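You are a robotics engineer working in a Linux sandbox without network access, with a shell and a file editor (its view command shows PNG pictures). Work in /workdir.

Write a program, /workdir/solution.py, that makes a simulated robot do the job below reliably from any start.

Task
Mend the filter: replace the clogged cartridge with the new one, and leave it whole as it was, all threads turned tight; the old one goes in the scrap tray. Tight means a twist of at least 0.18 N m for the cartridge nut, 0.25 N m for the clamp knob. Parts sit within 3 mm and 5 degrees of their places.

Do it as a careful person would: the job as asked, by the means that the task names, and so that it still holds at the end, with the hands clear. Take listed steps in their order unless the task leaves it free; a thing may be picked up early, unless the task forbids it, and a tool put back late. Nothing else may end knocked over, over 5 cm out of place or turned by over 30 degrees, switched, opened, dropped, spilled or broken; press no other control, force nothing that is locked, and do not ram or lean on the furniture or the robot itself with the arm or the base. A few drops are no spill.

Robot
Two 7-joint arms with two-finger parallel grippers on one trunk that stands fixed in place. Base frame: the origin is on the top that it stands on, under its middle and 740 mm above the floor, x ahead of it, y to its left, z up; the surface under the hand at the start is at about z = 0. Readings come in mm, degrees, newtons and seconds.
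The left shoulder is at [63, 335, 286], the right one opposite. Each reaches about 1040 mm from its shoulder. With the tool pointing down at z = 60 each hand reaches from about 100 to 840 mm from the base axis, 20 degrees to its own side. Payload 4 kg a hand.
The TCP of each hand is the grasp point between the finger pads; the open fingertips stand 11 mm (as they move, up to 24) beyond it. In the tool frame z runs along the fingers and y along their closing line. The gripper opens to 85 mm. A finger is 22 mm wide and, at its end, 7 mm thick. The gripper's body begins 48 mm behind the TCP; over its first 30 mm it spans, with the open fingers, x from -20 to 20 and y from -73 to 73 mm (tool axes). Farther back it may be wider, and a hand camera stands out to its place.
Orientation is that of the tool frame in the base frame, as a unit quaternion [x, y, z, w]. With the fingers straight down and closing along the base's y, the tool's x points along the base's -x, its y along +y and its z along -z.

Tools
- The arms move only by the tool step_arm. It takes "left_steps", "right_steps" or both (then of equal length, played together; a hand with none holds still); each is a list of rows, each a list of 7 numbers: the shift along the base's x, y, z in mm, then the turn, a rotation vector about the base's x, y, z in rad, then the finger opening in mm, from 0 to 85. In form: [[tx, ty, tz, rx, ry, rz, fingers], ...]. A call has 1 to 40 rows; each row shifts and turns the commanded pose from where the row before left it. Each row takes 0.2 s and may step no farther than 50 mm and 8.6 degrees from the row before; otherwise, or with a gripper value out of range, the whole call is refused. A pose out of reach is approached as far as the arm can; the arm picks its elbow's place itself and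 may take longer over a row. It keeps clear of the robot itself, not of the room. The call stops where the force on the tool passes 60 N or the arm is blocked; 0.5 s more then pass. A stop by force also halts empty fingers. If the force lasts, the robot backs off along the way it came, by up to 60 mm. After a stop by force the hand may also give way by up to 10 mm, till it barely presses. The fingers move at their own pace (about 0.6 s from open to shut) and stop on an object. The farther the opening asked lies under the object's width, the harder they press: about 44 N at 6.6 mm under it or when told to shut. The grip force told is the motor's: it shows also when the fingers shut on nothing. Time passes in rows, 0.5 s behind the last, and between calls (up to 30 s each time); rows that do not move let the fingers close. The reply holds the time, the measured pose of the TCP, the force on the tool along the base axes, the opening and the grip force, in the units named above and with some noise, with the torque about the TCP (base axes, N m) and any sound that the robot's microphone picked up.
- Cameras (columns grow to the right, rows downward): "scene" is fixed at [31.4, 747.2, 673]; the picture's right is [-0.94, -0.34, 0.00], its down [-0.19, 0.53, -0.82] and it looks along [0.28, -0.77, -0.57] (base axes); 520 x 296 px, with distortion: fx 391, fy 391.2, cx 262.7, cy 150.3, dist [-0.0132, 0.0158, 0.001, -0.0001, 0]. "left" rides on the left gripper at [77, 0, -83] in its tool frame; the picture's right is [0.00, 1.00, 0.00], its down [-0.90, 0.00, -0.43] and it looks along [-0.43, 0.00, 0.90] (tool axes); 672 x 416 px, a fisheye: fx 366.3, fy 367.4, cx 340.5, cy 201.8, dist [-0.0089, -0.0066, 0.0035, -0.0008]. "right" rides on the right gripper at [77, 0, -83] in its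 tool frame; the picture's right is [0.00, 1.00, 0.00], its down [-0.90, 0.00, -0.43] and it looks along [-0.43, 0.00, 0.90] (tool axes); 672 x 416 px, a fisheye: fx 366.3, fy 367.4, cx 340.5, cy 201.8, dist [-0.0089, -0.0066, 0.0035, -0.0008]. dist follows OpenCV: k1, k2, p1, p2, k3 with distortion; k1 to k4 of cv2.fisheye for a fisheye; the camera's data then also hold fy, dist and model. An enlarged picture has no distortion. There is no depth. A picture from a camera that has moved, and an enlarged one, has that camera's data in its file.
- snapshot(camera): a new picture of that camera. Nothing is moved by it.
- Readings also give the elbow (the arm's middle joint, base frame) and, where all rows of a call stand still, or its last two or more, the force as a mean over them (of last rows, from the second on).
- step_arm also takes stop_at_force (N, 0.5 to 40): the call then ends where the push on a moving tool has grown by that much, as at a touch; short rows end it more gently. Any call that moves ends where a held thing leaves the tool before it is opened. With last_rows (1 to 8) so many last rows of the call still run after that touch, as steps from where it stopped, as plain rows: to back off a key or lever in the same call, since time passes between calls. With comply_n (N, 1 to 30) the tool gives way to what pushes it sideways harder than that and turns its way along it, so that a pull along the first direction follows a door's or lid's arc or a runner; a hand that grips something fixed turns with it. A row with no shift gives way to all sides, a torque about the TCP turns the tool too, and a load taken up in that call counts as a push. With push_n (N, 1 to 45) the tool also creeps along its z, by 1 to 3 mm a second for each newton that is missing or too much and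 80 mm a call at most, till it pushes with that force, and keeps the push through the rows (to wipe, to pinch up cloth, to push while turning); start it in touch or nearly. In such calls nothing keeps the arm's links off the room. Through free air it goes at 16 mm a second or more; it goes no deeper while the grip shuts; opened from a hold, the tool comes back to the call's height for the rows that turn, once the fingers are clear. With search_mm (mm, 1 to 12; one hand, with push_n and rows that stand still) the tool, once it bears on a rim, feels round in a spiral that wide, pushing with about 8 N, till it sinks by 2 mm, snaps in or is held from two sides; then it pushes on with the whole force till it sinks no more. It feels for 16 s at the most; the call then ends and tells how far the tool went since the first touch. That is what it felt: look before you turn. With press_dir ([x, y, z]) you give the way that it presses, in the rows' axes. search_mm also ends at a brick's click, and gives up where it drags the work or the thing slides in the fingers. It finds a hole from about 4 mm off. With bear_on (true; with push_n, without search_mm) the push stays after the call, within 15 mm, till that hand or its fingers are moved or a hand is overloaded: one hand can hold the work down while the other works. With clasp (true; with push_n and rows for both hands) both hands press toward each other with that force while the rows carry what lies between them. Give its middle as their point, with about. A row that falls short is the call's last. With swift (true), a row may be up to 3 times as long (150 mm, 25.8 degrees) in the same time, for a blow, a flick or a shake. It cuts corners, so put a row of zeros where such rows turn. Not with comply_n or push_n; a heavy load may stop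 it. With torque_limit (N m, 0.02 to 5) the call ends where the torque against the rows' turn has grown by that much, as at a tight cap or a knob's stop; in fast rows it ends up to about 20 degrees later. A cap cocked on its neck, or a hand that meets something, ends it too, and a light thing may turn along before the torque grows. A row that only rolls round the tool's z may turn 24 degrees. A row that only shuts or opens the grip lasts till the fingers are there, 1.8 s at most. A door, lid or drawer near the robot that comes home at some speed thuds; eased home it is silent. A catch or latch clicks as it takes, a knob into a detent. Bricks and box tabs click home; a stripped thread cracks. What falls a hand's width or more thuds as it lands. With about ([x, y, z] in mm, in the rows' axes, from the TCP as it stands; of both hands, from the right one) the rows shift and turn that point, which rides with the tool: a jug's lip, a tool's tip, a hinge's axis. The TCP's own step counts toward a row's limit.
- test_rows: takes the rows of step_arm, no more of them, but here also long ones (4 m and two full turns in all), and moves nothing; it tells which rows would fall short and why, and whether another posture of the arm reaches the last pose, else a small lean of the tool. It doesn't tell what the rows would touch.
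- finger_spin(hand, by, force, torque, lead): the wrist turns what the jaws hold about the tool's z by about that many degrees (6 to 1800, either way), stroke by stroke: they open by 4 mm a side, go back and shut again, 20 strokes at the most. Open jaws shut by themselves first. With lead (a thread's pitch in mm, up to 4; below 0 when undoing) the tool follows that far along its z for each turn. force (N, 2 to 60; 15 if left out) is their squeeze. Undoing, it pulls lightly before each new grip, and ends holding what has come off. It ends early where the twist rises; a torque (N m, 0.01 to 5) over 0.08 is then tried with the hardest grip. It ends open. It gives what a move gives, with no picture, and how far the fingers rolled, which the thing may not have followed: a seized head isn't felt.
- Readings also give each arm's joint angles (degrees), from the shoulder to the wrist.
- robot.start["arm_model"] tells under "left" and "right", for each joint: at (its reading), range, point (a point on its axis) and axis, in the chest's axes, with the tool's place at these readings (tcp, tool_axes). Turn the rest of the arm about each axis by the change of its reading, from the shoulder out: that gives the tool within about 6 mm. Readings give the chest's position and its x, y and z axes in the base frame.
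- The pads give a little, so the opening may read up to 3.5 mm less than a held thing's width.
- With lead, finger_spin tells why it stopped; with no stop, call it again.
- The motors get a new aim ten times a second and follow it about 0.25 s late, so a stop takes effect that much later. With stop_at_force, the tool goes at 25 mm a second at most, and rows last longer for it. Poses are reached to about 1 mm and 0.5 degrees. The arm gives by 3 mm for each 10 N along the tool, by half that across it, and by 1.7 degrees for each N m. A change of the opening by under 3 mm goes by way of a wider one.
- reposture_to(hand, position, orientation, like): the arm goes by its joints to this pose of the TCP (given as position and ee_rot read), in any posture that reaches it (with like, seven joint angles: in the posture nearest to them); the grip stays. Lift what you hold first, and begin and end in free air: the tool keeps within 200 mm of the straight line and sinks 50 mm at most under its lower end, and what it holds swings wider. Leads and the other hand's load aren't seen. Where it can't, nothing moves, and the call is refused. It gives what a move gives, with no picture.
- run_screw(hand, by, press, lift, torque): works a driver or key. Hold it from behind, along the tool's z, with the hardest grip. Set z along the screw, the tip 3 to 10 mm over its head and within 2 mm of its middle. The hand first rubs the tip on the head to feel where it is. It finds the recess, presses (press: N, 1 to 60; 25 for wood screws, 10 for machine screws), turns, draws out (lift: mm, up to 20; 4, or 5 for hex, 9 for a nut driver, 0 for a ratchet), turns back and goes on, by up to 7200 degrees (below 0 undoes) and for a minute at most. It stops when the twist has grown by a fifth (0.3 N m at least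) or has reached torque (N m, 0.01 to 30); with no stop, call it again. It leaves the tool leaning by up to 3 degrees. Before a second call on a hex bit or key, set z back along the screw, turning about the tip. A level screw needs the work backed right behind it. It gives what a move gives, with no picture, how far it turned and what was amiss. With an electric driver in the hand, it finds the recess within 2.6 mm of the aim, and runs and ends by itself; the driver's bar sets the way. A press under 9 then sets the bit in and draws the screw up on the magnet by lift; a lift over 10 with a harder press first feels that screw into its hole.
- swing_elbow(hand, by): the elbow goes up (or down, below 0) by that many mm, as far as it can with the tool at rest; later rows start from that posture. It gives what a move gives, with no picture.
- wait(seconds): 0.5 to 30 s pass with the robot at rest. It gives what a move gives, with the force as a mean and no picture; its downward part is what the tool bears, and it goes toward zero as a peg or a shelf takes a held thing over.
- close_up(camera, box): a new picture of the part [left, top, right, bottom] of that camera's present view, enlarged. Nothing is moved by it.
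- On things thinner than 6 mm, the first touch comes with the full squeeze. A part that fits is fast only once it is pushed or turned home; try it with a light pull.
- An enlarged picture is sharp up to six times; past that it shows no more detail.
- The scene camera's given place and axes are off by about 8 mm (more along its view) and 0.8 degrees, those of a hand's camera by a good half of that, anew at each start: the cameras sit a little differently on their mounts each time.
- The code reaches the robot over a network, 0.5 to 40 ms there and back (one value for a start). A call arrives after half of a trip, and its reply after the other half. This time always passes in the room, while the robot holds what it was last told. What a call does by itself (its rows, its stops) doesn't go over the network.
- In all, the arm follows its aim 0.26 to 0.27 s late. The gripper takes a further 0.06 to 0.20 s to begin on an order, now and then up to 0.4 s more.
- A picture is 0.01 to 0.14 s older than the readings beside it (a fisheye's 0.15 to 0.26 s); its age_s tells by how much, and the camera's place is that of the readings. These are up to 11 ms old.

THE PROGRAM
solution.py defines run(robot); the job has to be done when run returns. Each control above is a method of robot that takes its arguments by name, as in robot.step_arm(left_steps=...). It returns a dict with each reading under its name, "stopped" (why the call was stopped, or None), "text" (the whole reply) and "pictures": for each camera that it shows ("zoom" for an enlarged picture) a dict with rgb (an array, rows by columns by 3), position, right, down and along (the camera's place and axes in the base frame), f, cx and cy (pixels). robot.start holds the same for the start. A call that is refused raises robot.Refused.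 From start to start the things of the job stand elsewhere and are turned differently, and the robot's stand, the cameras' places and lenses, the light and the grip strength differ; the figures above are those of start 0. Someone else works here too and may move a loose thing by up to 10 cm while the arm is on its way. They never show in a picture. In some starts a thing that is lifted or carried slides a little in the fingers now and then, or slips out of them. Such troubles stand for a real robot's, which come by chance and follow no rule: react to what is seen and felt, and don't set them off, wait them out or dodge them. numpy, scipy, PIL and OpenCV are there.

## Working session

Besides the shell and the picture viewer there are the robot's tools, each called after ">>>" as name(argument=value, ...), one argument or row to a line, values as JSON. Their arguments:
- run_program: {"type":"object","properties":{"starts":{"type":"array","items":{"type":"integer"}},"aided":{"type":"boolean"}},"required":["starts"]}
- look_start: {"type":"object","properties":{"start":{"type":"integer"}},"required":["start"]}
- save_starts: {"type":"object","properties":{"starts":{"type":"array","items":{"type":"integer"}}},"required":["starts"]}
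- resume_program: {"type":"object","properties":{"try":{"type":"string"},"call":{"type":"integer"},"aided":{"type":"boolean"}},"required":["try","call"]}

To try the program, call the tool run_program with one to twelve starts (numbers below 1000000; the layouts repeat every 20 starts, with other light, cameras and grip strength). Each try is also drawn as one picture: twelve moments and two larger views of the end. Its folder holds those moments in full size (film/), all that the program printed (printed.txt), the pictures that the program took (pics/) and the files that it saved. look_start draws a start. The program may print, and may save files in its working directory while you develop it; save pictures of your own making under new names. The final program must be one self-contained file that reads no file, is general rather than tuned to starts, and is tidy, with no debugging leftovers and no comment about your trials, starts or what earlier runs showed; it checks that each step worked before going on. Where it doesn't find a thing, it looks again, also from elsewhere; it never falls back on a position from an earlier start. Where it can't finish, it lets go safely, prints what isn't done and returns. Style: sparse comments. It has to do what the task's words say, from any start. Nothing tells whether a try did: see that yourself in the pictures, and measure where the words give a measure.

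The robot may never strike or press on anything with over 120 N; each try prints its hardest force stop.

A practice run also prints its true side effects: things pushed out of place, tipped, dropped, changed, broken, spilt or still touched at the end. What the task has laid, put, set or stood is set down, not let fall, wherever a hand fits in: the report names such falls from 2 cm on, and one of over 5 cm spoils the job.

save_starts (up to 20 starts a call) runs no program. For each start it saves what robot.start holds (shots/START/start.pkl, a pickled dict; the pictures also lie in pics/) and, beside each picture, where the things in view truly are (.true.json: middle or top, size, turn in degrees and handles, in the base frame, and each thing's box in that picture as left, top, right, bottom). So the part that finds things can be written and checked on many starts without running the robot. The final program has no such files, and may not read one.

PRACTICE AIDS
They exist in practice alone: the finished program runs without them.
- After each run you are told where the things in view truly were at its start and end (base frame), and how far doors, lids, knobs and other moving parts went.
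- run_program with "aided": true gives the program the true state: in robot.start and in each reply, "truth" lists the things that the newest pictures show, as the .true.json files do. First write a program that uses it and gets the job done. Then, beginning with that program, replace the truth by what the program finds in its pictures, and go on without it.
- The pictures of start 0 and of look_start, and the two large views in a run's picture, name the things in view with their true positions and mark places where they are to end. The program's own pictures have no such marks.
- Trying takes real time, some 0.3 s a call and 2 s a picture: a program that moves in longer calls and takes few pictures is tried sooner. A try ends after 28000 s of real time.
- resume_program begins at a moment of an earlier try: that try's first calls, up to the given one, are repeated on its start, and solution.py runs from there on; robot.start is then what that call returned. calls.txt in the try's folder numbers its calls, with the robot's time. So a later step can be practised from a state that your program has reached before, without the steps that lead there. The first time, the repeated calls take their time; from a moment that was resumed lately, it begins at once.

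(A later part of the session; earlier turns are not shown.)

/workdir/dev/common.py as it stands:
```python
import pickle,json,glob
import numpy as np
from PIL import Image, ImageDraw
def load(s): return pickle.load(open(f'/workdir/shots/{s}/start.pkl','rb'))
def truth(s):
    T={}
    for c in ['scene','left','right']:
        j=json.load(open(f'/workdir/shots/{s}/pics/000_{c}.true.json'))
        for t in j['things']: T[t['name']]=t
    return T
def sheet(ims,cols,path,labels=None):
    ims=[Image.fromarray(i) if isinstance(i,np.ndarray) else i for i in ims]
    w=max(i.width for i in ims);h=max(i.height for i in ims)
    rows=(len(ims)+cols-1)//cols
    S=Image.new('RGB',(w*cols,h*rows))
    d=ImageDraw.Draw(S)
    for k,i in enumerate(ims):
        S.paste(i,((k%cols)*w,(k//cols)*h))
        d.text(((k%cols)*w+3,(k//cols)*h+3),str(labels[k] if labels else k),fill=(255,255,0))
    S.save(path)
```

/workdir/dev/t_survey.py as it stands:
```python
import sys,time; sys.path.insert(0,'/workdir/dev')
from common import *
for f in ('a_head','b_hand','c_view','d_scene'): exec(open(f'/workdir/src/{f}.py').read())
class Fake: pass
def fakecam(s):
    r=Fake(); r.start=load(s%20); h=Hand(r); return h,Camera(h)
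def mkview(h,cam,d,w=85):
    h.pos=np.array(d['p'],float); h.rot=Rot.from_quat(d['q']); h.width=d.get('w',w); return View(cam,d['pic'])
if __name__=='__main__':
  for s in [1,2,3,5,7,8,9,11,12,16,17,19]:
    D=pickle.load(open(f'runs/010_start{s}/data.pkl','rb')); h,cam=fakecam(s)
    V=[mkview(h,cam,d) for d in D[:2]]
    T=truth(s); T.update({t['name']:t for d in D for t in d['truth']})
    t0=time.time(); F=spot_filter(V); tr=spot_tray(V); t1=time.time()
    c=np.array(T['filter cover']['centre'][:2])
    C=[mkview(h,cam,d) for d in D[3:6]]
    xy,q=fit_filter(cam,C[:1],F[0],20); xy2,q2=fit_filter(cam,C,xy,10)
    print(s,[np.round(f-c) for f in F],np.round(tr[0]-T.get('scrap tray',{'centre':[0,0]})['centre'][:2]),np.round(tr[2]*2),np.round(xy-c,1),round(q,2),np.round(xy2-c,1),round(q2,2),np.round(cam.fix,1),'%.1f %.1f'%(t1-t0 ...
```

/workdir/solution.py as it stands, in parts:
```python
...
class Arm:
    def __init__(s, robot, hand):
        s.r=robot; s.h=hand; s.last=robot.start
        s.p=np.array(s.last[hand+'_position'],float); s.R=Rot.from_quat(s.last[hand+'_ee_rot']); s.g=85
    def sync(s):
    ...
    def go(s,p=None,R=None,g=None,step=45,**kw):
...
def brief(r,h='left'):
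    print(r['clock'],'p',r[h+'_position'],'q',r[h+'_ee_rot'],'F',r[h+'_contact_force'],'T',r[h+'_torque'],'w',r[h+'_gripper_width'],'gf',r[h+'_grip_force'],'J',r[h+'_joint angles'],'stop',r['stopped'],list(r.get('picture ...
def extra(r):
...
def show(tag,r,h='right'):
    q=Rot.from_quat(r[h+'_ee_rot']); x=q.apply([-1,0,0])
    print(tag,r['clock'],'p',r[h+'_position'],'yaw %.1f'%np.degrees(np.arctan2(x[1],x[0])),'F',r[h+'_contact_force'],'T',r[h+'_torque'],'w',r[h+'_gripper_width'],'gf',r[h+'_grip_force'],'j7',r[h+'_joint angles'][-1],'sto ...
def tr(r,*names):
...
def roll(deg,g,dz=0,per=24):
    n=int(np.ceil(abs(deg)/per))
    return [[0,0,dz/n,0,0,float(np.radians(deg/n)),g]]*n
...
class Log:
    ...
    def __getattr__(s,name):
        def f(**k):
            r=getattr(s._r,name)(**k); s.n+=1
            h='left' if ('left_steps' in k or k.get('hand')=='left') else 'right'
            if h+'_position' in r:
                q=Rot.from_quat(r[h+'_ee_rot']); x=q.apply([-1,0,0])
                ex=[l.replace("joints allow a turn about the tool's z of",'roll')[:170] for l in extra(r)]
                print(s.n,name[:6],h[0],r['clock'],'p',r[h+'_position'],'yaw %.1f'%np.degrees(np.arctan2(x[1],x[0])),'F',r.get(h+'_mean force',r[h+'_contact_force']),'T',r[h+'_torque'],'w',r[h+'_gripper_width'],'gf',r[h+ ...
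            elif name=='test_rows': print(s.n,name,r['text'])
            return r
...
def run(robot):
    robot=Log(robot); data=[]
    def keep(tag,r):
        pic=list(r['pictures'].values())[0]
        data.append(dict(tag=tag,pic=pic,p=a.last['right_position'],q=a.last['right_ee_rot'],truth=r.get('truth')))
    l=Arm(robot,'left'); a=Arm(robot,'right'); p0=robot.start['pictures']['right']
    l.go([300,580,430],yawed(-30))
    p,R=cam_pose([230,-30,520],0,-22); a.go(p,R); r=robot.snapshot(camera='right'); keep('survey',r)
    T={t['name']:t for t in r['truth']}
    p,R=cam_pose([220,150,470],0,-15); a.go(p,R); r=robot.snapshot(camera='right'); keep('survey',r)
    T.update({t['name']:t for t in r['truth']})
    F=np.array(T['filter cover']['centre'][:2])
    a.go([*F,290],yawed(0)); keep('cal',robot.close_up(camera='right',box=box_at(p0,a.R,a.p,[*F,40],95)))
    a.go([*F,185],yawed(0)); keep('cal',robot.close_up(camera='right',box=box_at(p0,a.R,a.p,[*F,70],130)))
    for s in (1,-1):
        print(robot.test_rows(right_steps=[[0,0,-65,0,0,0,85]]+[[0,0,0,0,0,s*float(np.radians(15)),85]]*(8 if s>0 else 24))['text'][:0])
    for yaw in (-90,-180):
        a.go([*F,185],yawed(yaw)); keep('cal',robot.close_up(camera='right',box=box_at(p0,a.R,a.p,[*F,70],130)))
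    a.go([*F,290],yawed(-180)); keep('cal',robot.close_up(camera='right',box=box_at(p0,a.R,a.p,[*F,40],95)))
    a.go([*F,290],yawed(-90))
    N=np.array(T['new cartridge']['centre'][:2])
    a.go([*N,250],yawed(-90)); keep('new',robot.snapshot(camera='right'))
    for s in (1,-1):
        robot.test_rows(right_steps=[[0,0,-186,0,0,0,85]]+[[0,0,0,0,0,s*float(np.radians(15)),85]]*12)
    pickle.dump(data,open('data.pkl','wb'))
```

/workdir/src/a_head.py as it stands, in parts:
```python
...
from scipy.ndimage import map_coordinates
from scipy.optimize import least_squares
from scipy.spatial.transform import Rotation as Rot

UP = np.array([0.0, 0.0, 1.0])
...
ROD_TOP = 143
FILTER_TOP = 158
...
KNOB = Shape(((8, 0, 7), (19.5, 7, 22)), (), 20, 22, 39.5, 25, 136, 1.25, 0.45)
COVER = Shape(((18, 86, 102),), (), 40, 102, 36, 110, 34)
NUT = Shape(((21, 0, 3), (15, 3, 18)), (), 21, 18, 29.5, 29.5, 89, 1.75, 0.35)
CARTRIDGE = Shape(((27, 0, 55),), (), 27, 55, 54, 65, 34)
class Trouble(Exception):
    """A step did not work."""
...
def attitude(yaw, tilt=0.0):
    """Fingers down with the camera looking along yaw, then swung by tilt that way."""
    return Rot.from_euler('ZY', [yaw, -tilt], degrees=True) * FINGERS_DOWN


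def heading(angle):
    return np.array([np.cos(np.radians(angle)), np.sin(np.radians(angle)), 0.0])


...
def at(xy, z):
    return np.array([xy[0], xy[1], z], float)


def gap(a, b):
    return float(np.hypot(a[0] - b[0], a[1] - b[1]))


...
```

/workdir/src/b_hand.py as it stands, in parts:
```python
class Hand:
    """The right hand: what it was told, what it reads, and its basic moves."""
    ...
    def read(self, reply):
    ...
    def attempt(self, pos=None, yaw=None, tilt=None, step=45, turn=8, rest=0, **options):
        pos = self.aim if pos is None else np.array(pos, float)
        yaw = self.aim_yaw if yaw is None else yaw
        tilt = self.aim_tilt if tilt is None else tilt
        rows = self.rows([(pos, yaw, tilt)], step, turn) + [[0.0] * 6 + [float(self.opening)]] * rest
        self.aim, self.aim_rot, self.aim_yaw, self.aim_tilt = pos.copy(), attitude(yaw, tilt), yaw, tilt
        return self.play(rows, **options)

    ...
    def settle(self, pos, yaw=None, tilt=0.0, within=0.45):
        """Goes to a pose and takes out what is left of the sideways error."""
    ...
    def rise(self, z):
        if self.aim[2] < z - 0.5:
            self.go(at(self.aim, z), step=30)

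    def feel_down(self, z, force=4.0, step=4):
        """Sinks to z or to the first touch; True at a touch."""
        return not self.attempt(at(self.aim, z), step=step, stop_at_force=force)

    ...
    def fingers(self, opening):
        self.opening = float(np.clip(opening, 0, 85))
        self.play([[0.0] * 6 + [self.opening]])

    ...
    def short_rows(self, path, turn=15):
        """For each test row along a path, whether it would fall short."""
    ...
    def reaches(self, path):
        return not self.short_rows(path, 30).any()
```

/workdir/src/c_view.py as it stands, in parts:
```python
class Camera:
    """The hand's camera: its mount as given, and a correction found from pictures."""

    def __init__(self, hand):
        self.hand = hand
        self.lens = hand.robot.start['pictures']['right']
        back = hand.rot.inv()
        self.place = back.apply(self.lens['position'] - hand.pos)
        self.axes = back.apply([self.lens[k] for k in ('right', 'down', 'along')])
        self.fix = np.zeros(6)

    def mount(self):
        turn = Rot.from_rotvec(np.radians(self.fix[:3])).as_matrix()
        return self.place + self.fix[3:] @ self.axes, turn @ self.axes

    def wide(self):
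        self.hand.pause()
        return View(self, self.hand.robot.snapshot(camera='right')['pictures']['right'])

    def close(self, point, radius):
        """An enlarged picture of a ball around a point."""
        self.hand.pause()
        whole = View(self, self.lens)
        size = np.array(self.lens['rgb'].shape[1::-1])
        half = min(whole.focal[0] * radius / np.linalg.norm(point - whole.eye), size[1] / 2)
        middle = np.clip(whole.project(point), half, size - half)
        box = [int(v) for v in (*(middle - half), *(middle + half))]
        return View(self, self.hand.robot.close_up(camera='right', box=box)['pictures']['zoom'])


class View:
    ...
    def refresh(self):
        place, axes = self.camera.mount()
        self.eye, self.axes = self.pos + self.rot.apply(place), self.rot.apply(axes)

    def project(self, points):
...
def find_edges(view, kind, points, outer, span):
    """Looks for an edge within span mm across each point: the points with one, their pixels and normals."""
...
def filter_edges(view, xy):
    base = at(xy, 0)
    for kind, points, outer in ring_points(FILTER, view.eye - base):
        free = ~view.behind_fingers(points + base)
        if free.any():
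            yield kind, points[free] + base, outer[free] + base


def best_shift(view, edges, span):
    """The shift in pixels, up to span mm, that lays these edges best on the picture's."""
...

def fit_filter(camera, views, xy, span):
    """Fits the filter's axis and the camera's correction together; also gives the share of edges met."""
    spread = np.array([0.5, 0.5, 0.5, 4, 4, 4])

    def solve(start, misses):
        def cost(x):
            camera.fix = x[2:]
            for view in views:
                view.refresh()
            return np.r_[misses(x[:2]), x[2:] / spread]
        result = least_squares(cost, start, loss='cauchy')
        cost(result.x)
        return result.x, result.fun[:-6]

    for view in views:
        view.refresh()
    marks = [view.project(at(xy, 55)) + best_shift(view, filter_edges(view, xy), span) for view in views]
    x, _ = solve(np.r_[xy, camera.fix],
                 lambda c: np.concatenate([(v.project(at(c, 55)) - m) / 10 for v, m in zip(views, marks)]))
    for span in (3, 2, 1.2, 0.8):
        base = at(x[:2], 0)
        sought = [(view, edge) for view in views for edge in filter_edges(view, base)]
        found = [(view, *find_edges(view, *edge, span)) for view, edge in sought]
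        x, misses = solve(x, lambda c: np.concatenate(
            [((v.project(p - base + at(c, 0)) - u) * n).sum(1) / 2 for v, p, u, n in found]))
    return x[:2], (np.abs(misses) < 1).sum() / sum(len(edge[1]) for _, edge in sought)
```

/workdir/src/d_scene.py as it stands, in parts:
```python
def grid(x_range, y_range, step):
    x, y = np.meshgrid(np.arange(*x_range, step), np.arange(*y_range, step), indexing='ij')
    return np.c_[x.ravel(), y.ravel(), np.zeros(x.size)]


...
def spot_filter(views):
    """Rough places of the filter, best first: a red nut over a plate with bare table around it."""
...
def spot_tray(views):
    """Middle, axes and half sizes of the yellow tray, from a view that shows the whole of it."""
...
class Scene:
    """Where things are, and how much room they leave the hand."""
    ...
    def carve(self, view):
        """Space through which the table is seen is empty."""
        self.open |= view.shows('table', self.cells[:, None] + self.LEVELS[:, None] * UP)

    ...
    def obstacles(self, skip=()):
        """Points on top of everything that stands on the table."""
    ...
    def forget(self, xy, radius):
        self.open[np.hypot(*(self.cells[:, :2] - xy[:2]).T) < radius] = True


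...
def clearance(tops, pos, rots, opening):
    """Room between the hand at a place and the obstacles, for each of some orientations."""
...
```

```bash
cd /workdir; python - <<'E'
s=open('src/c_view.py').read()
old=s[s.index("def fit_filter"):]
new='''def solve(start, misses, middle, spread, scale):
    """Robust least squares for misses (pixels) that count little beyond scale, with a prior."""
    x = np.array(start, float)
    for _ in range(5):
        miss = misses(x)
        slope = np.array([(misses(x + 0.01 * e) - miss) / 0.01 for e in np.eye(len(x))]).T
        weight = 1 / (1 + (miss / scale) ** 2) / 16
        x -= np.linalg.solve(slope.T * weight @ slope + np.diag(1 / spread ** 2),
                             slope.T * weight @ miss + (x - middle) / spread ** 2)
    return x, misses(x)


def fit_filter(camera, views, xy, span):
    """Fits the filter's axis and the camera's correction together; also gives the share of edges met."""
    def axis(x):
        camera.fix = x[2:]
        for view in views:
            view.refresh()
        return at(x, 0)

    def mark_misses(x):
        point = axis(x) + 55 * UP
        return np.concatenate([view.project(point) - mark for view, mark in zip(views, marks)])

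    def edge_misses(x):
        shift = axis(x) - base
        return np.concatenate([((v.project(p + shift) - u) * n).sum(1) for v, p, u, n in found])

    x = np.r_[xy[:2], camera.fix]
    prior = np.r_[xy[:2], np.zeros(6)], np.array([30, 30, 0.5, 0.5, 0.5, 4, 4, 4])
    base = axis(x)
    marks = [view.project(base + 55 * UP) + best_shift(view, filter_edges(view, base), span) for view in views]
    x, _ = solve(x, mark_misses, *prior, 50)
    for span in (4, 2.5, 1.5, 1):
        base = axis(x)
        sought = [(view, edge) for view in views for edge in filter_edges(view, base)]
        found = [(view, *find_edges(view, *edge, span)) for view, edge in sought]
        x, misses = solve(x, edge_misses, *prior, 1.5 * span)
    return x[:2], (np.abs(misses) < 2.5).sum() / sum(len(edge[1]) for _, edge in sought)
'''
s=s.replace(old,new)
open('src/c_view.py','w').write(s)
s=open('src/a_head.py').read().replace("from scipy.optimize import least_squares\n","")
open('src/a_head.py','w').write(s)
E
cat > src/e_job.py <<'E'


PARTS = {'knob': KNOB, 'cover': COVER, 'nut': NUT, 'old cartridge': CARTRIDGE, 'new cartridge': CARTRIDGE}
YAWS = np.arange(-315, 91, 15.0)
LOOKOUTS = ((230, -170), (370, -110), (370, 90), (230, 130))


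class Job:
    def __init__(self, robot):
        self.robot = robot
        self.hand = Hand(robot)
        self.camera = Camera(self.hand)
        self.scene = Scene()
        self.shoulder = np.array([63.0, -335.0])
        self.sweep = None

    def park_left(self):
        """Swings the idle arm out to its own side."""
        pos = np.array(self.robot.start['left_position'], float)
        shoulder = self.shoulder * [1, -1]
        way = pos[:2] - shoulder
        angles = np.linspace(np.degrees(np.arctan2(way[1], way[0])), 55, 17)
        radii, levels = np.linspace(np.linalg.norm(way), 330, 17), np.linspace(pos[2], 430, 17)
        path = [at(shoulder, z) + r * heading(a) for a, r, z in zip(angles, radii, levels)]
        turn = float(np.radians(angles[1] - angles[0]))
        self.robot.step_arm(left_steps=[[*map(float, d), 0.0, 0.0, turn, 85.0] for d in np.diff(path, axis=0)])

    def look_down(self, xy, height=500):
        """A wide picture from straight above a place."""
        hand = self.hand
        pos = at(xy, height) - attitude(hand.aim_yaw, -20).apply(self.camera.place)
        hand.rise(min(pos[2], 280))
        hand.attempt(pos, tilt=-20)
        view = self.camera.wide()
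        self.scene.carve(view)
        return view

    def survey(self):
        self.hand.fingers(85)
        views = [self.look_down(xy) for xy in LOOKOUTS]
        self.scene.tray = spot_tray(views)
        self.scene.filter = spot_filter(views)[0]
        self.scene.loose['new cartridge'] = CARTRIDGE, self.truth('new cartridge')
        self.scene.forget(self.scene.loose['new cartridge'][1], 50)

    def free_sweep(self):
        """The widest range of yaws through which the hand can roll over the filter."""
        hand, xy = self.hand, self.scene.filter
        tops = self.scene.obstacles(skip=['filter'])
        free = clearance(tops, at(xy, 99), [attitude(y) for y in YAWS], 60) > 10
        here = int(np.abs(YAWS - hand.aim_yaw).argmin())
        for z in (99, 160, 270):
            for end, order in ((0, -1), (-1, 1)):
                short = hand.short_rows([(at(xy, z), YAWS[here], 0), (at(xy, z), YAWS[end], 0)])
                free[here::order] &= ~short[-len(YAWS[here::order]):]
        edges = np.flatnonzero(np.diff(np.r_[0, free, 0])).reshape(-1, 2)
        first, last = max(edges, key=np.diff) if len(edges) else (0, 0)
        if last - first < 9:
            raise Trouble('the hand has no room to turn over the filter')
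        return YAWS[first] + 10, YAWS[last - 1] - 10

    def find_axis(self):
        """Finds the filter's axis, and the camera's error, from pictures taken all round it."""
        hand, scene = self.hand, self.scene
        hand.go([260, 0, 330], tilt=0)
        hand.roll(-180)
        self.sweep = low, high = self.free_sweep()
        yaws = np.linspace(min(high, low + 240), low, 4)
        hand.roll(yaws[0])
        hand.go(at(scene.filter, 285))
        views = [self.camera.close(at(scene.filter, 50), 80)]
        scene.filter, met = fit_filter(self.camera, views, scene.filter, 22)
        hand.go(at(scene.filter, 190))
        for yaw in yaws:
            hand.roll(yaw)
            views.append(self.camera.close(at(scene.filter, 65), 70))
        scene.filter, met = fit_filter(self.camera, views, scene.filter, 12)
        self.note('axis', scene.filter, met, self.camera.fix, self.sweep)

    def grasp(self, shape, light=False):
        hand = self.hand
        hand.fingers(shape.width - 9 if light else 0)
        if abs(hand.width - shape.width) > 3.5:
            raise Trouble('the fingers did not close on the part')
        hand.held = shape

    def release(self, opening):
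        self.hand.held = None
        self.hand.fingers(opening)

    def comes_up(self):
        """Pulls lightly; a part that is still on its thread holds the hand back."""
        hand = self.hand
        start = hand.aim.copy()
        hand.go(start + 3 * UP, rest=3)
        self.note('pull', hand.force, hand.pos - start)
        if hand.force[2] > -2:
            return True
        hand.go(start)
        return False

    def unscrew(self, shape):
        hand, (low, high) = self.hand, self.sweep
        turned = 0.0
        while turned < 10 * 360:
            self.grasp(shape)
            stroke = high - hand.aim_yaw
            if not hand.roll(high, shape.pitch * stroke / 360):
                raise Trouble('the thread will not undo')
            turned += stroke
            if self.comes_up():
                self.note('free after', turned / 360)
                return
            self.release(shape.width + 10)
            hand.roll(low)
            hand.settle(at(self.scene.filter, shape.seat + shape.grip + shape.pitch * turned / 360))
        raise Trouble('the thread does not end')

    def take_off(self, name):
        hand, shape, xy = self.hand, PARTS[name], self.scene.filter
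        low, high = self.sweep
        hand.opening = min(85, shape.width + 24)
        yaw = low if shape.pitch else float(np.clip(hand.aim_yaw, low, high))
        self.travel(xy, max(185, shape.seat + shape.grip + 25), yaw)
        self.shot(name + ' seated', at(xy, shape.seat + shape.height / 2), 60)
        if hand.feel_down(shape.seat + shape.grip, 6, 5):
            raise Trouble('the hand met something over the filter')
        hand.settle(at(xy, shape.seat + shape.grip))
        if shape.pitch:
            self.unscrew(shape)
        else:
            self.grasp(shape)
        hand.go(at(hand.aim, ROD_TOP + 14 + shape.grip), step=12)
        self.shot(name + ' lifted', hand.pos + (shape.height / 2 - shape.grip) * UP, shape.radius + 25)

    def travel(self, xy, z, yaw):
        """Over everything to a place, by way of the open middle if the straight way is barred."""
        hand = self.hand
        level = max(z, hand.aim[2], FILTER_TOP + 5 + (hand.held.grip if hand.held else 25))
        if gap(xy, hand.aim) < 10:
            level = max(z, hand.aim[2])
        hand.rise(level)
        step = 30 if hand.held else 45
        start, end, hub = hand.aim, at(xy, level), at((280, 0), level)
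        ways = [[(end, hand.aim_yaw, 0), (end, yaw, 0)], [(start, yaw, 0), (end, yaw, 0)],
                [(hub, hand.aim_yaw, 0), (hub, yaw, 0), (end, yaw, 0)]]
        way = next((w for w in ways if hand.reaches(w)), None)
        if way is None:
            raise Trouble('there is no way there')
        for pos, turn, _ in way:
            if np.linalg.norm(pos - hand.aim) > 0.01 or hand.aim_tilt:
                hand.go(pos, tilt=0, step=step)
            if turn != hand.aim_yaw:
                hand.roll(turn)
        if level > z + 0.5:
            hand.go(at(xy, z), step=step)

    def best_yaw(self, pos, opening, skip=(), near=None):
        """A yaw in reach that leaves the hand room at a place; None without one."""
        hand = self.hand
        near = hand.aim_yaw if near is None else near
        yaws = np.r_[hand.aim_yaw, YAWS[1:-1]]
        room = clearance(self.scene.obstacles(skip), pos, [attitude(y) for y in yaws], opening)
        for k in np.argsort(np.abs(yaws - near) / 25 - np.minimum(room, 28))[:14]:
            path = [(at(pos, 230), yaws[k], 0), (pos, yaws[k], 0)]
            if room[k] > 2 and not hand.short_rows(path, 30)[-2:].any():
                return float(yaws[k])
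        return None

    def free_spots(self, shape):
        """Bare places on the table with room for a part and the hand, nearest to the filter first."""
        tops = self.scene.obstacles()
        places = grid((100, 520), (-400, 400), 15)
        reach = np.hypot(*(places[:, :2] - self.shoulder).T)
        places = places[(reach > 320) & (reach < 620)]
        need = shape.radius + np.interp(tops[:, 2], [20, 60, 100, 200], [50, 60, 85, 110])
        spare = np.array([(np.hypot(*(tops[:, :2] - p[:2]).T) - need).min() for p in places])
        cost = np.hypot(*(places[:, :2] - self.scene.filter).T) + 20 * np.maximum(-spare, 0)
        return [places[k, :2] for k in np.argsort(cost) if spare[k] > -30]

    def set_down(self, name, xy, yaw, floor=0.0):
        hand, shape = self.hand, PARTS[name]
        rest = floor + shape.grip
        self.travel(xy, rest + (50 if floor else 18), yaw)
        self.shot(name + ' over spot', hand.pos + (shape.height / 2 - shape.grip) * UP, shape.radius + 25)
        if not hand.feel_down(rest - 8):
            raise Trouble('the part met no ground')
        self.note('touch', name, hand.pos[2] - rest)
        self.release(min(85, shape.width + 24))
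        self.scene.loose[name] = shape, np.array(xy)
        hand.go(at(xy, rest + 70), step=30)
        self.shot(name + ' set', at(xy, shape.height / 2), shape.radius + 30)

    def park(self, name):
        shape = PARTS[name]
        for xy in self.free_spots(shape)[:12]:
            yaw = self.best_yaw(at(xy, shape.grip), shape.width + 24)
            if yaw is not None:
                return self.set_down(name, xy, yaw)
        raise Trouble('there is no room on the table')

    def scrap(self, name):
        xy = self.scene.tray[0]
        self.set_down(name, xy, self.best_yaw(at(xy, 69), 78), 4.0)

    def pick(self, name):
        hand, shape = self.hand, PARTS[name]
        hand.opening = min(85, shape.width + 31)
        xy = self.scene.loose[name][1]
        for _ in range(4):
            yaw = self.best_yaw(at(xy, shape.grip), hand.opening, [name], self.sweep[1] if shape.pitch else None)
            self.travel(xy, shape.grip + 90, yaw)
            self.wide(name + ' wide')
            self.shot(name + ' below', at(xy, shape.height / 2), shape.radius + 30)
            xy = self.truth(name)
            self.scene.loose[name] = shape, xy
            if gap(xy, hand.aim) > 10:
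                continue
            hand.go(at(xy, shape.grip + 35), step=30)
            hand.feel_down(shape.grip, 6, 5)
            hand.settle(at(xy, shape.grip))
            self.shot(name + ' between', at(xy, shape.height / 2), shape.radius + 25)
            xy = self.truth(name)
            if gap(xy, hand.aim) < 3:
                break
        self.grasp(shape)
        del self.scene.loose[name]
        hand.go(at(xy, shape.grip + 30), step=12)
        self.shot(name + ' picked', hand.pos + (shape.height / 2 - shape.grip) * UP, shape.radius + 25)

    def put_on(self, name):
        hand, shape, xy = self.hand, PARTS[name], self.scene.filter
        low, high = self.sweep
        top = ROD_TOP + 14 + shape.grip
        self.travel(xy, top, high if shape.pitch else float(np.clip(hand.aim_yaw, low, high)))
        hand.settle(at(xy, top))
        self.shot(name + ' over rod', hand.pos + (shape.height / 2 - shape.grip) * UP, shape.radius + 25)
        touch = hand.feel_down(shape.seat + shape.grip - 6)
        self.note('on', name, touch, hand.pos - at(xy, shape.seat + shape.grip), hand.force)
        self.shot(name + ' on rod', hand.pos + (shape.height / 2 - shape.grip) * UP, shape.radius + 25)
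        if shape.pitch:
            self.screw(shape)
        self.release(min(85, shape.width + 24))
        hand.rise(max(190, hand.aim[2] + 30))
        self.shot(name + ' seated', at(xy, shape.seat + shape.height / 2), 60)

    def screw(self, shape):
        hand, (low, high) = self.hand, self.sweep
        hand.go(hand.aim - 1.0 * UP)
        turned, slow = 0.0, False
        while turned < 9 * 360:
            if hand.aim_yaw < low + 8:
                if turned < 400:
                    self.note('caught', not self.comes_up())
                self.release(shape.width + 10)
                hand.roll(high)
                hand.settle(at(self.scene.filter, max(hand.aim[2], shape.seat + shape.grip)))
                self.grasp(shape)
            yaw = hand.yaw
            if slow:
                hand.roll(hand.aim_yaw - 4)
                self.note('slow', round(turned), hand.torque)
                if hand.torque > shape.twist:
                    return
            else:
                slow = not hand.roll(low, -shape.pitch * (hand.aim_yaw - low) / 360, torque_limit=0.12)
            turned += yaw - hand.yaw
        raise Trouble('the thread does not get tight')

    def run(self):
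        self.park_left()
        self.survey()
        self.find_axis()
        for name in ('knob', 'cover', 'nut'):
            self.take_off(name)
            self.park(name)
        self.take_off('old cartridge')
        self.scrap('old cartridge')
        for name in ('new cartridge', 'nut', 'cover', 'knob'):
            self.pick(name)
            self.put_on(name)
        self.hand.rise(280)
E
cat > dev/hooks.py <<'E'


# ---- development only
import pickle, traceback
NAMES={'knob':'clamp knob','cover':'filter cover','nut':'cartridge nut','old cartridge':'clogged cartridge','new cartridge':'new cartridge'}
class Log:
    def __init__(s,r): s._r=r; s.start=r.start; s.n=0; s.f=open('log.txt','w'); s.T={}; s.data=[]; s.job=None; s.tag=''; s.clock=0; s.see(r.start)
    def see(s,r):
        for t in r.get('truth') or []: s.T[t['name']]=t
    def w(s,*a): print(*a,file=s.f,flush=True)
    def __getattr__(s,name):
        def f(**k):
            r=getattr(s._r,name)(**k); s.n+=1; h='right'; s.see(r)
            if h+'_position' in r:
                s.clock=r['clock']
                q=Rot.from_quat(r[h+'_ee_rot']); x=q.apply([0,1,0])
                ex=[l[:200] for l in r['text'].split('\n') if not l.startswith(('left_','right_','chest','clock','right joints','left joints'))]
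                s.w(s.n,name[:6],len(k.get('right_steps',[])),r['clock'],'p',r[h+'_position'],'yaw %.1f'%np.degrees(np.arctan2(-x[0],x[1])),'F',r.get(h+'_mean force',r[h+'_contact_force']),'T',r[h+'_torque'],'w',r[h+'_gripper_width'],'gf',r[h+'_grip_force'],*ex)
            elif name=='test_rows': s.w(s.n,name,r['text'][:150])
            elif r.get('pictures'):
                pic=dict(list(r['pictures'].values())[0]); H=s.job.hand
                pic['rgb']=cv2.imencode('.png',pic['rgb'])[1]
                s.data.append(dict(tag=s.tag,n=s.n,pic=pic,p=H.pos.copy(),q=H.rot.as_quat(),w=H.width,truth=r.get('truth'),fix=s.job.camera.fix.copy(),axis=s.job.scene.filter))
                s.w(s.n,name,len(s.data)-1,s.tag,[(t['name'][-9:],t['centre'],t['tilt']) for t in r.get('truth') or [] if s.tag and NAMES.get(s.tag.split(' ')[0],NAMES.get(' '.join(s.tag.split(' ')[:2])))==t['name']]); s.tag=''
            return r
        return f
def _note(self,*a): self.robot.w('  #',*[np.round(x,2) if isinstance(x,(np.ndarray,float)) else x for x in a])
def _truth(self,name): return np.array(self.robot.T[NAMES[name]]['centre'][:2],float)
def _shot(self,tag,p,r): self.robot.tag=tag; return self.camera.close(np.array(p),r)
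def _wide(self,tag): self.robot.tag=tag; return self.camera.wide()
Job.note=_note; Job.truth=_truth; Job.shot=_shot; Job.wide=_wide
def run(robot):
    log=Log(robot); job=log.job=Job(log)
    try:
        job.run(); print('done',log.clock)
    except Exception as e:
        log.w(traceback.format_exc()); print('FAILED',log.clock,repr(e))
        if isinstance(e,Trouble):
            job.hand.held=None; job.wide('after trouble'); job.hand.rise(250); job.look_down(job.hand.aim,450)
    finally:
        pickle.dump(dict(start={k:v for k,v in robot.start.items() if k!='pictures'}|{'pictures':{'right':robot.start['pictures']['right']}},data=log.data),open('data.pkl','wb'))
E
cat src/[a-e]_*.py dev/hooks.py > solution.py; python -c "import ast;ast.parse(open('solution.py').read())"; python dev/t_survey.py | cut -c1-200 | tail -12
```

```text
1 [array([-8.,  1.]), array([-6.,  2.])] [-14.   4.] [163. 145.] [-3.8  5. ] 1.0 [0.2 1.2] 0.75 [-0.2  0.  -0.1 -4.3  5.5 -4.3] 0.2 0.8
2 [array([-1., -2.])] [-9.  7.] [142. 163.] [2.7 1.9] 1.0 [-0.4  0.4] 0.76 [-0.1  0.4  0.1 -1.6 -0.2 -7.7] 0.3 0.9
3 [array([-4.,  0.]), array([-4., -1.])] [-1.  6.] [162. 145.] [4.2 2.6] 1.0 [-0.   0.6] 0.74 [-0.6  0.3  0.1 -2.5 -3.1 -4. ] 0.2 0.8
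5 [array([-11.,  -1.]), array([-12.,  -1.])] [-10.   1.] [148. 164.] [-2.   3.3] 1.0 [-0.9  1.2] 1.0 [-0.2  0.1 -0.  -2.5  2.  -1.9] 0.3 0.8
7 [array([-3., -4.]), array([-3., -6.])] [-1. -2.] [165. 146.] [-2.2 -1.7] 1.0 [-0.4  0. ] 0.99 [-0.1 -0.1  0.   1.6  0.6  2.7] 0.2 0.7
8 [array([-6., -5.])] [-7. -6.] [167. 143.] [-4.3 -1.2] 1.0 [-0.2  0.6] 0.98 [-0.2 -0.3 -0.1  1.3  2.7  2.5] 0.3 0.7
9 [array([-1., -1.]), array([-2., -3.])] [-4. -3.] [146. 168.] [-1.  -0.4] 1.0 [6.2 1. ] 1.0 [-0.6 -0.1 -0.   1.1  4.8  6.9] 0.3 0.8
11 [array([-6.,  2.]), array([-8.,  0.])] [-7. -3.] [149. 168.] [-8.8  1.1] 1.0 [-3.9  3.8] 0.43 [ 0.  -0.1  0.   2.5  1.8  7.1] 0.3 0.7
12 [array([-2., -3.]), array([ 0., -1.])] [-0. -0.] [153. 164.] [-3.4 -3.2] 1.0 [-0.1 -0.2] 0.98 [-0.4  0.1  0.1  3.1  2.1  2.5] 0.3 0.7
16 [array([5., 2.]), array([7., 1.])] [ 5. -0.] [164. 148.] [-1.  -0.3] 1.0 [-0.3  0.8] 0.82 [-0.5  0.3  0.2  0.6 -2.9  6.4] 0.2 0.7
17 [array([-1., -3.]), array([-2., -4.])] [-2. -0.] [143. 160.] [ 3.9 -2.9] 0.99 [0.  0.6] 0.99 [-0.3 -0.   0.2  2.8 -0.8 -8.2] 0.2 0.8
19 [array([2., 3.]), array([1., 2.])] [3. 4.] [165. 145.] [-1.6  2.6] 1.0 [-0.   0.5] 0.99 [-0.6  0.2  0.  -2.  -0.7  4.6] 0.2 0.8
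```

>>> run_program(
  starts=[0,5,9],
  aided=true,
)

```text
start 0: the program ran to its end; ended at 688 s after 469 calls; force stops 0; side effects: none; picture: runs/011_start0/film.png
truly, at the start (base frame, mm): new cartridge middle [217.0, 23.0, 28.0], turned 171.0 degrees; filter cover middle [285.0, 200.0, 85.0], turned -90.0 degrees; cartridge nut middle [285.0, 200.0, 98.0], turned -90.0 degrees; clamp knob middle [285.0, 200.0, 147.0], turned -90.0 degrees; clogged cartridge middle [285.0, 200.0, 62.0], turned -90.0 degrees; scrap top [328.0, -177.0, 4.0], turned -64.0 degrees; scrap tray middle [328.0, -177.0, 20.0], turned -64.0 degrees; leaflet middle [583.0, 206.0, 133.0], turned -83.0 degrees
truly, at the end (base frame, mm): new cartridge middle [285.0, 199.0, 62.0], turned 171.0 degrees; filter cover middle [286.0, 201.0, 85.0], turned -90.0 degrees; cartridge nut middle [285.0, 200.0, 98.0], turned 47.0 degrees; clamp knob middle [285.0, 200.0, 147.0], turned -64.0 degrees; clogged cartridge middle [329.0, -177.0, 32.0], turned -90.0 degrees; scrap top [328.0, -177.0, 4.0], turned -64.0 degrees; leaflet middle [583.0, 206.0, 133.0], turned -83.0 degrees
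done 688.3

start 5: the program ran to its end; ended at 444 s after 351 calls; force stops 0; side effects: vf old is still touched; picture: runs/011_start5/film.png
truly, at the start (base frame, mm): new cartridge middle [226.0, 83.0, 28.0], turned -81.0 degrees; filter cover middle [135.0, 200.0, 85.0], turned -90.0 degrees; cartridge nut middle [135.0, 200.0, 98.0], turned -90.0 degrees; clamp knob middle [135.0, 200.0, 147.0], turned -90.0 degrees; clogged cartridge middle [135.0, 200.0, 62.0], turned -90.0 degrees; scrap top [104.0, -152.0, 4.0], turned -105.0 degrees; leaflet middle [462.0, 90.0, 133.0], turned -97.0 degrees; scrap tray middle [104.0, -152.0, 20.0], turned -105.0 degrees
truly, at the end (base frame, mm): new cartridge middle [226.0, 83.0, 28.0], turned -81.0 degrees; filter cover middle [387.0, -267.0, 51.0], turned -90.0 degrees; cartridge nut middle [282.0, 242.0, 9.0], turned 13.0 degrees; clamp knob middle [174.0, -11.0, 11.0], turned 9.0 degrees; clogged cartridge middle [134.0, 199.0, 190.0], turned -90.0 degrees; scrap top [104.0, -152.0, 4.0], turned -105.0 degrees; leaflet middle [462.0, 90.0, 133.0], turned -97.0 degrees; scrap tray middle [104.0, -152.0, 20.0], turned -105.0 degrees
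FAILED 444.5 TypeError("unsupported operand type(s) for -: 'NoneType' and 'float'")

start 9: the program crashed; ended at 400 s after 284 calls; force stops 0; side effects: vf nut is still touched; picture: runs/011_start9/film.png
truly, at the start (base frame, mm): new cartridge middle [231.0, 91.0, 28.0], turned 87.0 degrees; filter cover middle [185.0, 250.0, 85.0], turned -90.0 degrees; cartridge nut middle [185.0, 250.0, 98.0], turned -90.0 degrees; clamp knob middle [185.0, 250.0, 147.0], turned -90.0 degrees; clogged cartridge middle [185.0, 250.0, 62.0], turned -90.0 degrees; scrap top [153.0, -38.0, 4.0], turned -97.0 degrees; leaflet middle [463.0, 262.0, 133.0], turned -86.0 degrees; scrap tray middle [153.0, -38.0, 20.0], turned -97.0 degrees
truly, at the end (base frame, mm): new cartridge middle [231.0, 91.0, 28.0], turned 87.0 degrees; filter cover middle [328.0, -89.0, 51.0], turned -90.0 degrees; cartridge nut middle [185.0, 250.0, 116.0], turned -55.0 degrees; clamp knob middle [131.0, 108.0, 11.0], turned 98.0 degrees; clogged cartridge middle [185.0, 250.0, 62.0], turned -90.0 degrees; scrap top [153.0, -38.0, 4.0], turned -97.0 degrees; leaflet middle [463.0, 262.0, 133.0], turned -86.0 degrees; scrap tray middle [153.0, -38.0, 20.0], turned -97.0 degrees
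FAILED 397.8 Trouble('the arm was stopped on its way')
Traceback (most recent call last):
  File "solution.py", line 820, in run
    job.run(); print('done',log.clock)
    ~~~~~~~^^
  File "solution.py", line 778, in run
    self.take_off(name)
    ~~~~~~~~~~~~~^^^^^^
  File "solution.py", line 636, in take_off
    hand.go(at(hand.aim, ROD_TOP + 14 + shape.grip), step=12)
    ~~~~~~~^^^^^^^^^^^^^^^^^^^^^^^^^^^^^^^^^^^^^^^^^^^^^^^^^^
  File "solution.py", line 144, in go
    raise Trouble('the arm was stopped on its way')
<run_path>.Trouble: the arm was stopped on its way

During handling of the above exception, another exception occurred:

Traceback (most recent call last):
  File "solution.py", line 824, in run
    job.hand.held=None; job.wide('after trouble'); job.hand.rise(250); job.look_down(job.hand.aim,450)
                                                   ~~~~~~~~~~~~~^^^^^
  File "solution.py", line 157, in rise
    self.go(at(self.aim, z), step=30)
    ~~~~~~~^^^^^^^^^^^^^^^^^^^^^^^^^^
  File "solution.py", line 144, in go
    raise Trouble('the arm was stopped on its way')
<run_path>.Trouble: the arm was stopped on its way
```

```bash
cd /workdir; grep -n "#\|stopped\|sound\|reach\b.*[^h]$" runs/011_start0/log.txt | grep -v "every row" | cut -c1-230 | head -120
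```

```text
9:9 step_a 5 11.7 p [414.0, 5.9, 396.5] yaw -0.2 F [-0.8, -0.2, -0.7] T [0.0, 0.04, 0.0] w 85.2 gf 0.1 right hand out of reach, approached as far as the arm can: row 3 (row 3: joint 6 at its end (1 is at the shoulder); short by 6.
40:  # axis [284.79 200.16] 0.99 [-0.1   0.05 -0.21 -2.98 -1.86  1.37] (np.float64(-305.0), np.float64(80.0))
52:  # pull [-0.28  1.02 -4.79] [-0.03 -1.14 -0.74]
62:  # pull [-0.19  1.2  -7.48] [ 0.32 -1.21  0.03]
71:  # pull [-0.43  1.16 -7.3 ] [-0.13 -1.25  0.19]
83:  # pull [-1.14 -2.55 -4.92] [ 0.26 -1.88  0.95]
95:  # pull [ 0.07  0.46 -0.24] [-0.3  -1.15  4.12]
96:  # free after 5.35
108:101 step_a 7 148.7 p [324.6, 49.0, 26.0] yaw 75.0 F [0.4, 0.0, 0.5] T [-0.01, -0.03, 0.0] w 38.3 gf 44.2 stopped in row 7 (right hand): the force on the tool changed by as much as was asked; the commanded pose now lies on the 
109:  # touch knob 1.0
137:129 step_a 7 177.0 p [114.6, 153.4, 109.1] yaw 75.0 F [0.5, -0.2, -0.6] T [0.01, -0.02, -0.02] w 34.9 gf 44.1 stopped in row 7 (right hand): the force on the tool changed by as much as was asked; the commanded pose now lies on
138:  # touch cover -0.9
156:  # pull [-0.26  1.03 -6.38] [-0.41 -1.36 -0.77]
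165:  # pull [ 0.29  0.94 -4.72] [-0.27 -1.6  -0.84]
174:  # pull [-0.48  1.33 -7.13] [-0.72 -1.29 -0.81]
184:  # pull [-0.16  1.29 -7.07] [-0.79 -1.3  -0.99]
193:  # pull [ 1.55  2.86 -5.01] [-0.14 -1.66 -1.66]
203:  # pull [-0.3  -0.14 -0.53] [ 0.05 -1.68  0.77]
204:  # free after 6.42
215:199 step_a 7 311.6 p [384.9, -11.0, 28.0] yaw 79.9 F [-0.6, -0.2, 0.8] T [-0.03, 0.01, 0.04] w 29.6 gf 43.7 stopped in row 7 (right hand): the force on the tool changed by as much as was asked; the commanded pose now lies on t
216:  # touch nut -1.5
241:224 step_a 15 341.7 p [329.1, -177.1, 68.3] yaw 80.0 F [-0.2, 0.0, 0.7] T [0.01, 0.02, 0.0] w 53.1 gf 43.7 stopped in row 15 (right hand): the force on the tool changed by as much as was asked; the commanded pose now lies on t
242:  # touch old cartridge -0.7
277:259 step_a 33 378.7 p [284.6, 200.2, 98.7] yaw 80.0 F [0.1, 0.0, 0.6] T [-0.01, 0.01, -0.01] w 54.2 gf 43.4 stopped in row 33 (right hand): the force on the tool changed by as much as was asked; the commanded pose now lies on 
278:  # on new cartridge True [-0.19  0.04 -0.3 ] [0.1 0.  0.6]
314:295 step_a 19 412.6 p [284.7, 199.5, 128.8] yaw 80.0 F [-0.1, -0.5, 0.3] T [0.01, -0.02, -0.01] w 29.6 gf 43.8 stopped in row 17 (right hand): the force on the tool changed by as much as was asked; the commanded pose now lies 
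315:  # on nut True [-0.09 -0.66 10.3 ] [-0.1 -0.5  0.3]
321:  # pull [-2.9  -0.23 -3.04] [-0.13 -1.66  0.77]
323:  # caught True
362:340 step_a 17 516.3 p [286.0, 200.5, 118.2] yaw -159.1 F [1.0, 0.5, 0.5] T [0.1, 0.04, -0.01] w 29.4 gf 43.4 stopped in row 12 (right hand): the torque grew by the amount asked; the commanded pose is now the measured one
364:  # slow 2165 0.05
366:  # slow 2168 0.11
368:  # slow 2173 0.23
370:  # slow 2176 0.32
372:  # slow 2180 0.36
406:379 step_a 33 555.2 p [285.0, 201.2, 143.7] yaw -179.0 F [0.2, 0.2, -0.8] T [0.08, -0.03, -0.03] w 36.2 gf 43.9 stopped in row 33 (right hand): the force on the tool changed by as much as was asked; the commanded pose now lies
407:  # on cover True [ 0.21  1.04 -0.3 ] [ 0.2  0.2 -0.8]
446:418 step_a 7 591.8 p [285.0, 200.0, 166.9] yaw 79.8 F [0.1, -1.2, 0.6] T [-0.05, 0.01, 0.04] w 38.4 gf 43.4 stopped in row 6 (right hand): the force on the tool changed by as much as was asked; the commanded pose now lies on t
447:  # on knob True [ 0.21 -0.16  5.9 ] [ 0.1 -1.2  0.6]
453:  # pull [ 0.32  0.74 -4.31] [-1.07 -0.49  0.94]
455:  # caught True
487:456 step_a 17 677.9 p [285.0, 200.4, 158.6] yaw 103.6 F [1.2, 1.4, 1.1] T [-0.1, -0.29, -0.17] w 39.9 gf 43.8 stopped in row 16 (right hand): the torque grew by the amount asked; the commanded pose is now the measured one
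489:  # slow 1877 0.24
491:  # slow 1880 -0.02
493:  # slow 1884 0.31
495:  # slow 1888 0.2
497:  # slow 1892 0.32
499:  # slow 1896 0.19
501:  # slow 1900 0.36
503:  # slow 1904 0.58
```

```bash
cd /workdir; grep "# axis" runs/011_start[59]/log.txt; grep -B12 Traceback runs/011_start9/log.txt | cut -c1-330;  grep -B8 Traceback runs/011_start5/log.txt | cut -c1-260
```

```text
runs/011_start5/log.txt:  # axis [134.85 199.98] 0.98 [ 0.21  0.06 -0.22 -3.13  1.88 -1.37] (np.float64(-290.0), np.float64(-100.0))
runs/011_start9/log.txt:  # axis [184.92 249.93] 0.99 [-0.58 -0.07 -0.16 -0.53 -0.73  4.32] (np.float64(-290.0), np.float64(-70.0))
272 step_a 1 383.3 p [185.3, 249.1, 126.9] yaw -71.4 F [-0.54, 0.61, -0.59] T [-0.01, 0.02, 0.0] w 39.6 gf 0.1
273 step_a 10 387.2 p [184.3, 250.2, 126.6] yaw 68.6 F [-0.2, -0.1, -0.4] T [0.02, -0.02, 0.0] w 39.6 gf 0.1
274 step_a 2 388.1 p [188.0, 246.1, 127.6] yaw 68.7 F [-0.6, -0.6, -0.3] T [-0.04, 0.0, -0.01] w 39.6 gf 0.1
275 step_a 2 389.1 p [185.2, 248.5, 126.7] yaw 68.7 F [0.0, 0.5, -0.1] T [0.0, 0.0, -0.04] w 39.6 gf 0.0
276 step_a 2 390.0 p [184.5, 249.3, 126.4] yaw 68.7 F [-0.2, -0.6, -1.5] T [-0.01, 0.02, -0.01] w 39.6 gf 0.0
277 step_a 2 391.0 p [185.0, 250.0, 126.4] yaw 68.7 F [-1.4, 0.3, -0.9] T [0.01, 0.0, -0.01] w 39.6 gf 0.2
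278 step_a 1 391.9 p [184.9, 250.0, 126.4] yaw 68.7 F [0.02, 0.04, 0.09] T [-0.03, 0.01, 0.02] w 29.2 gf 43.7
279 step_a 10 395.6 p [184.6, 249.5, 127.5] yaw -71.3 F [0.5, 0.5, -0.5] T [0.05, -0.01, 0.03] w 29.2 gf 43.6
280 step_a 4 397.0 p [184.9, 249.8, 130.6] yaw -71.4 F [0.33, -0.08, -0.09] T [-0.01, 0.03, 0.01] w 29.2 gf 44.1
  # pull [ 0.33 -0.08 -0.09] [ 2.05 -4.25  1.41]
  # free after 6.11
281 step_a 5 397.8 p [184.8, 249.6, 135.0] yaw -71.4 F [0.6, -1.3, -0.5] T [-0.03, 0.0, 0.02] w 29.2 gf 43.6 right hand out of reach, approached as far as the arm can: row 1 (row 1: the arm would meet the other arm; short by 7.0 mm and 0.0 degrees)
Traceback (most recent call last):
344 test_rows right hand would fall short: row 3 (row 3: joint 4 at its end (1 is at the shoulder); short by 55.0 mm and 0.0 degrees; no clear posture reaches the l
345 test_rows right hand would fall short: row 3 (row 3: joint 4 at its end (1 is at the shoulder); short by 55.0 mm and 0.0 degrees; no clear posture reaches the l
346 test_rows right hand would fall short: row 3 (row 3: joint 4 at its end (1 is at the shoulder); short by 58.0 mm and 0.0 degrees; no clear posture reaches the l
347 test_rows right hand would fall short: row 4 (row 4: joint 4 at its end (1 is at the shoulder); short by 58.0 mm and 0.0 degrees; no clear posture reaches the l
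348 test_rows right hand would fall short: row 4 (row 4: joint 4 at its end (1 is at the shoulder); short by 55.0 mm and 0.0 degrees; no clear posture reaches the l
349 test_rows right hand would fall short: row 4 (row 4: joint 4 at its end (1 is at the shoulder); short by 51.0 mm and 0.0 degrees; no clear posture reaches the l
350 test_rows right hand would fall short: row 4 (row 4: joint 4 at its end (1 is at the shoulder); short by 54.0 mm and 0.0 degrees; no clear posture reaches the l
351 step_a 1 444.5 p [134.3, 199.1, 227.0] yaw -119.7 F [0.1, 0.1, -0.4] T [-0.03, -0.01, -0.03] w 54.1 gf 38.8
Traceback (most recent call last):
```

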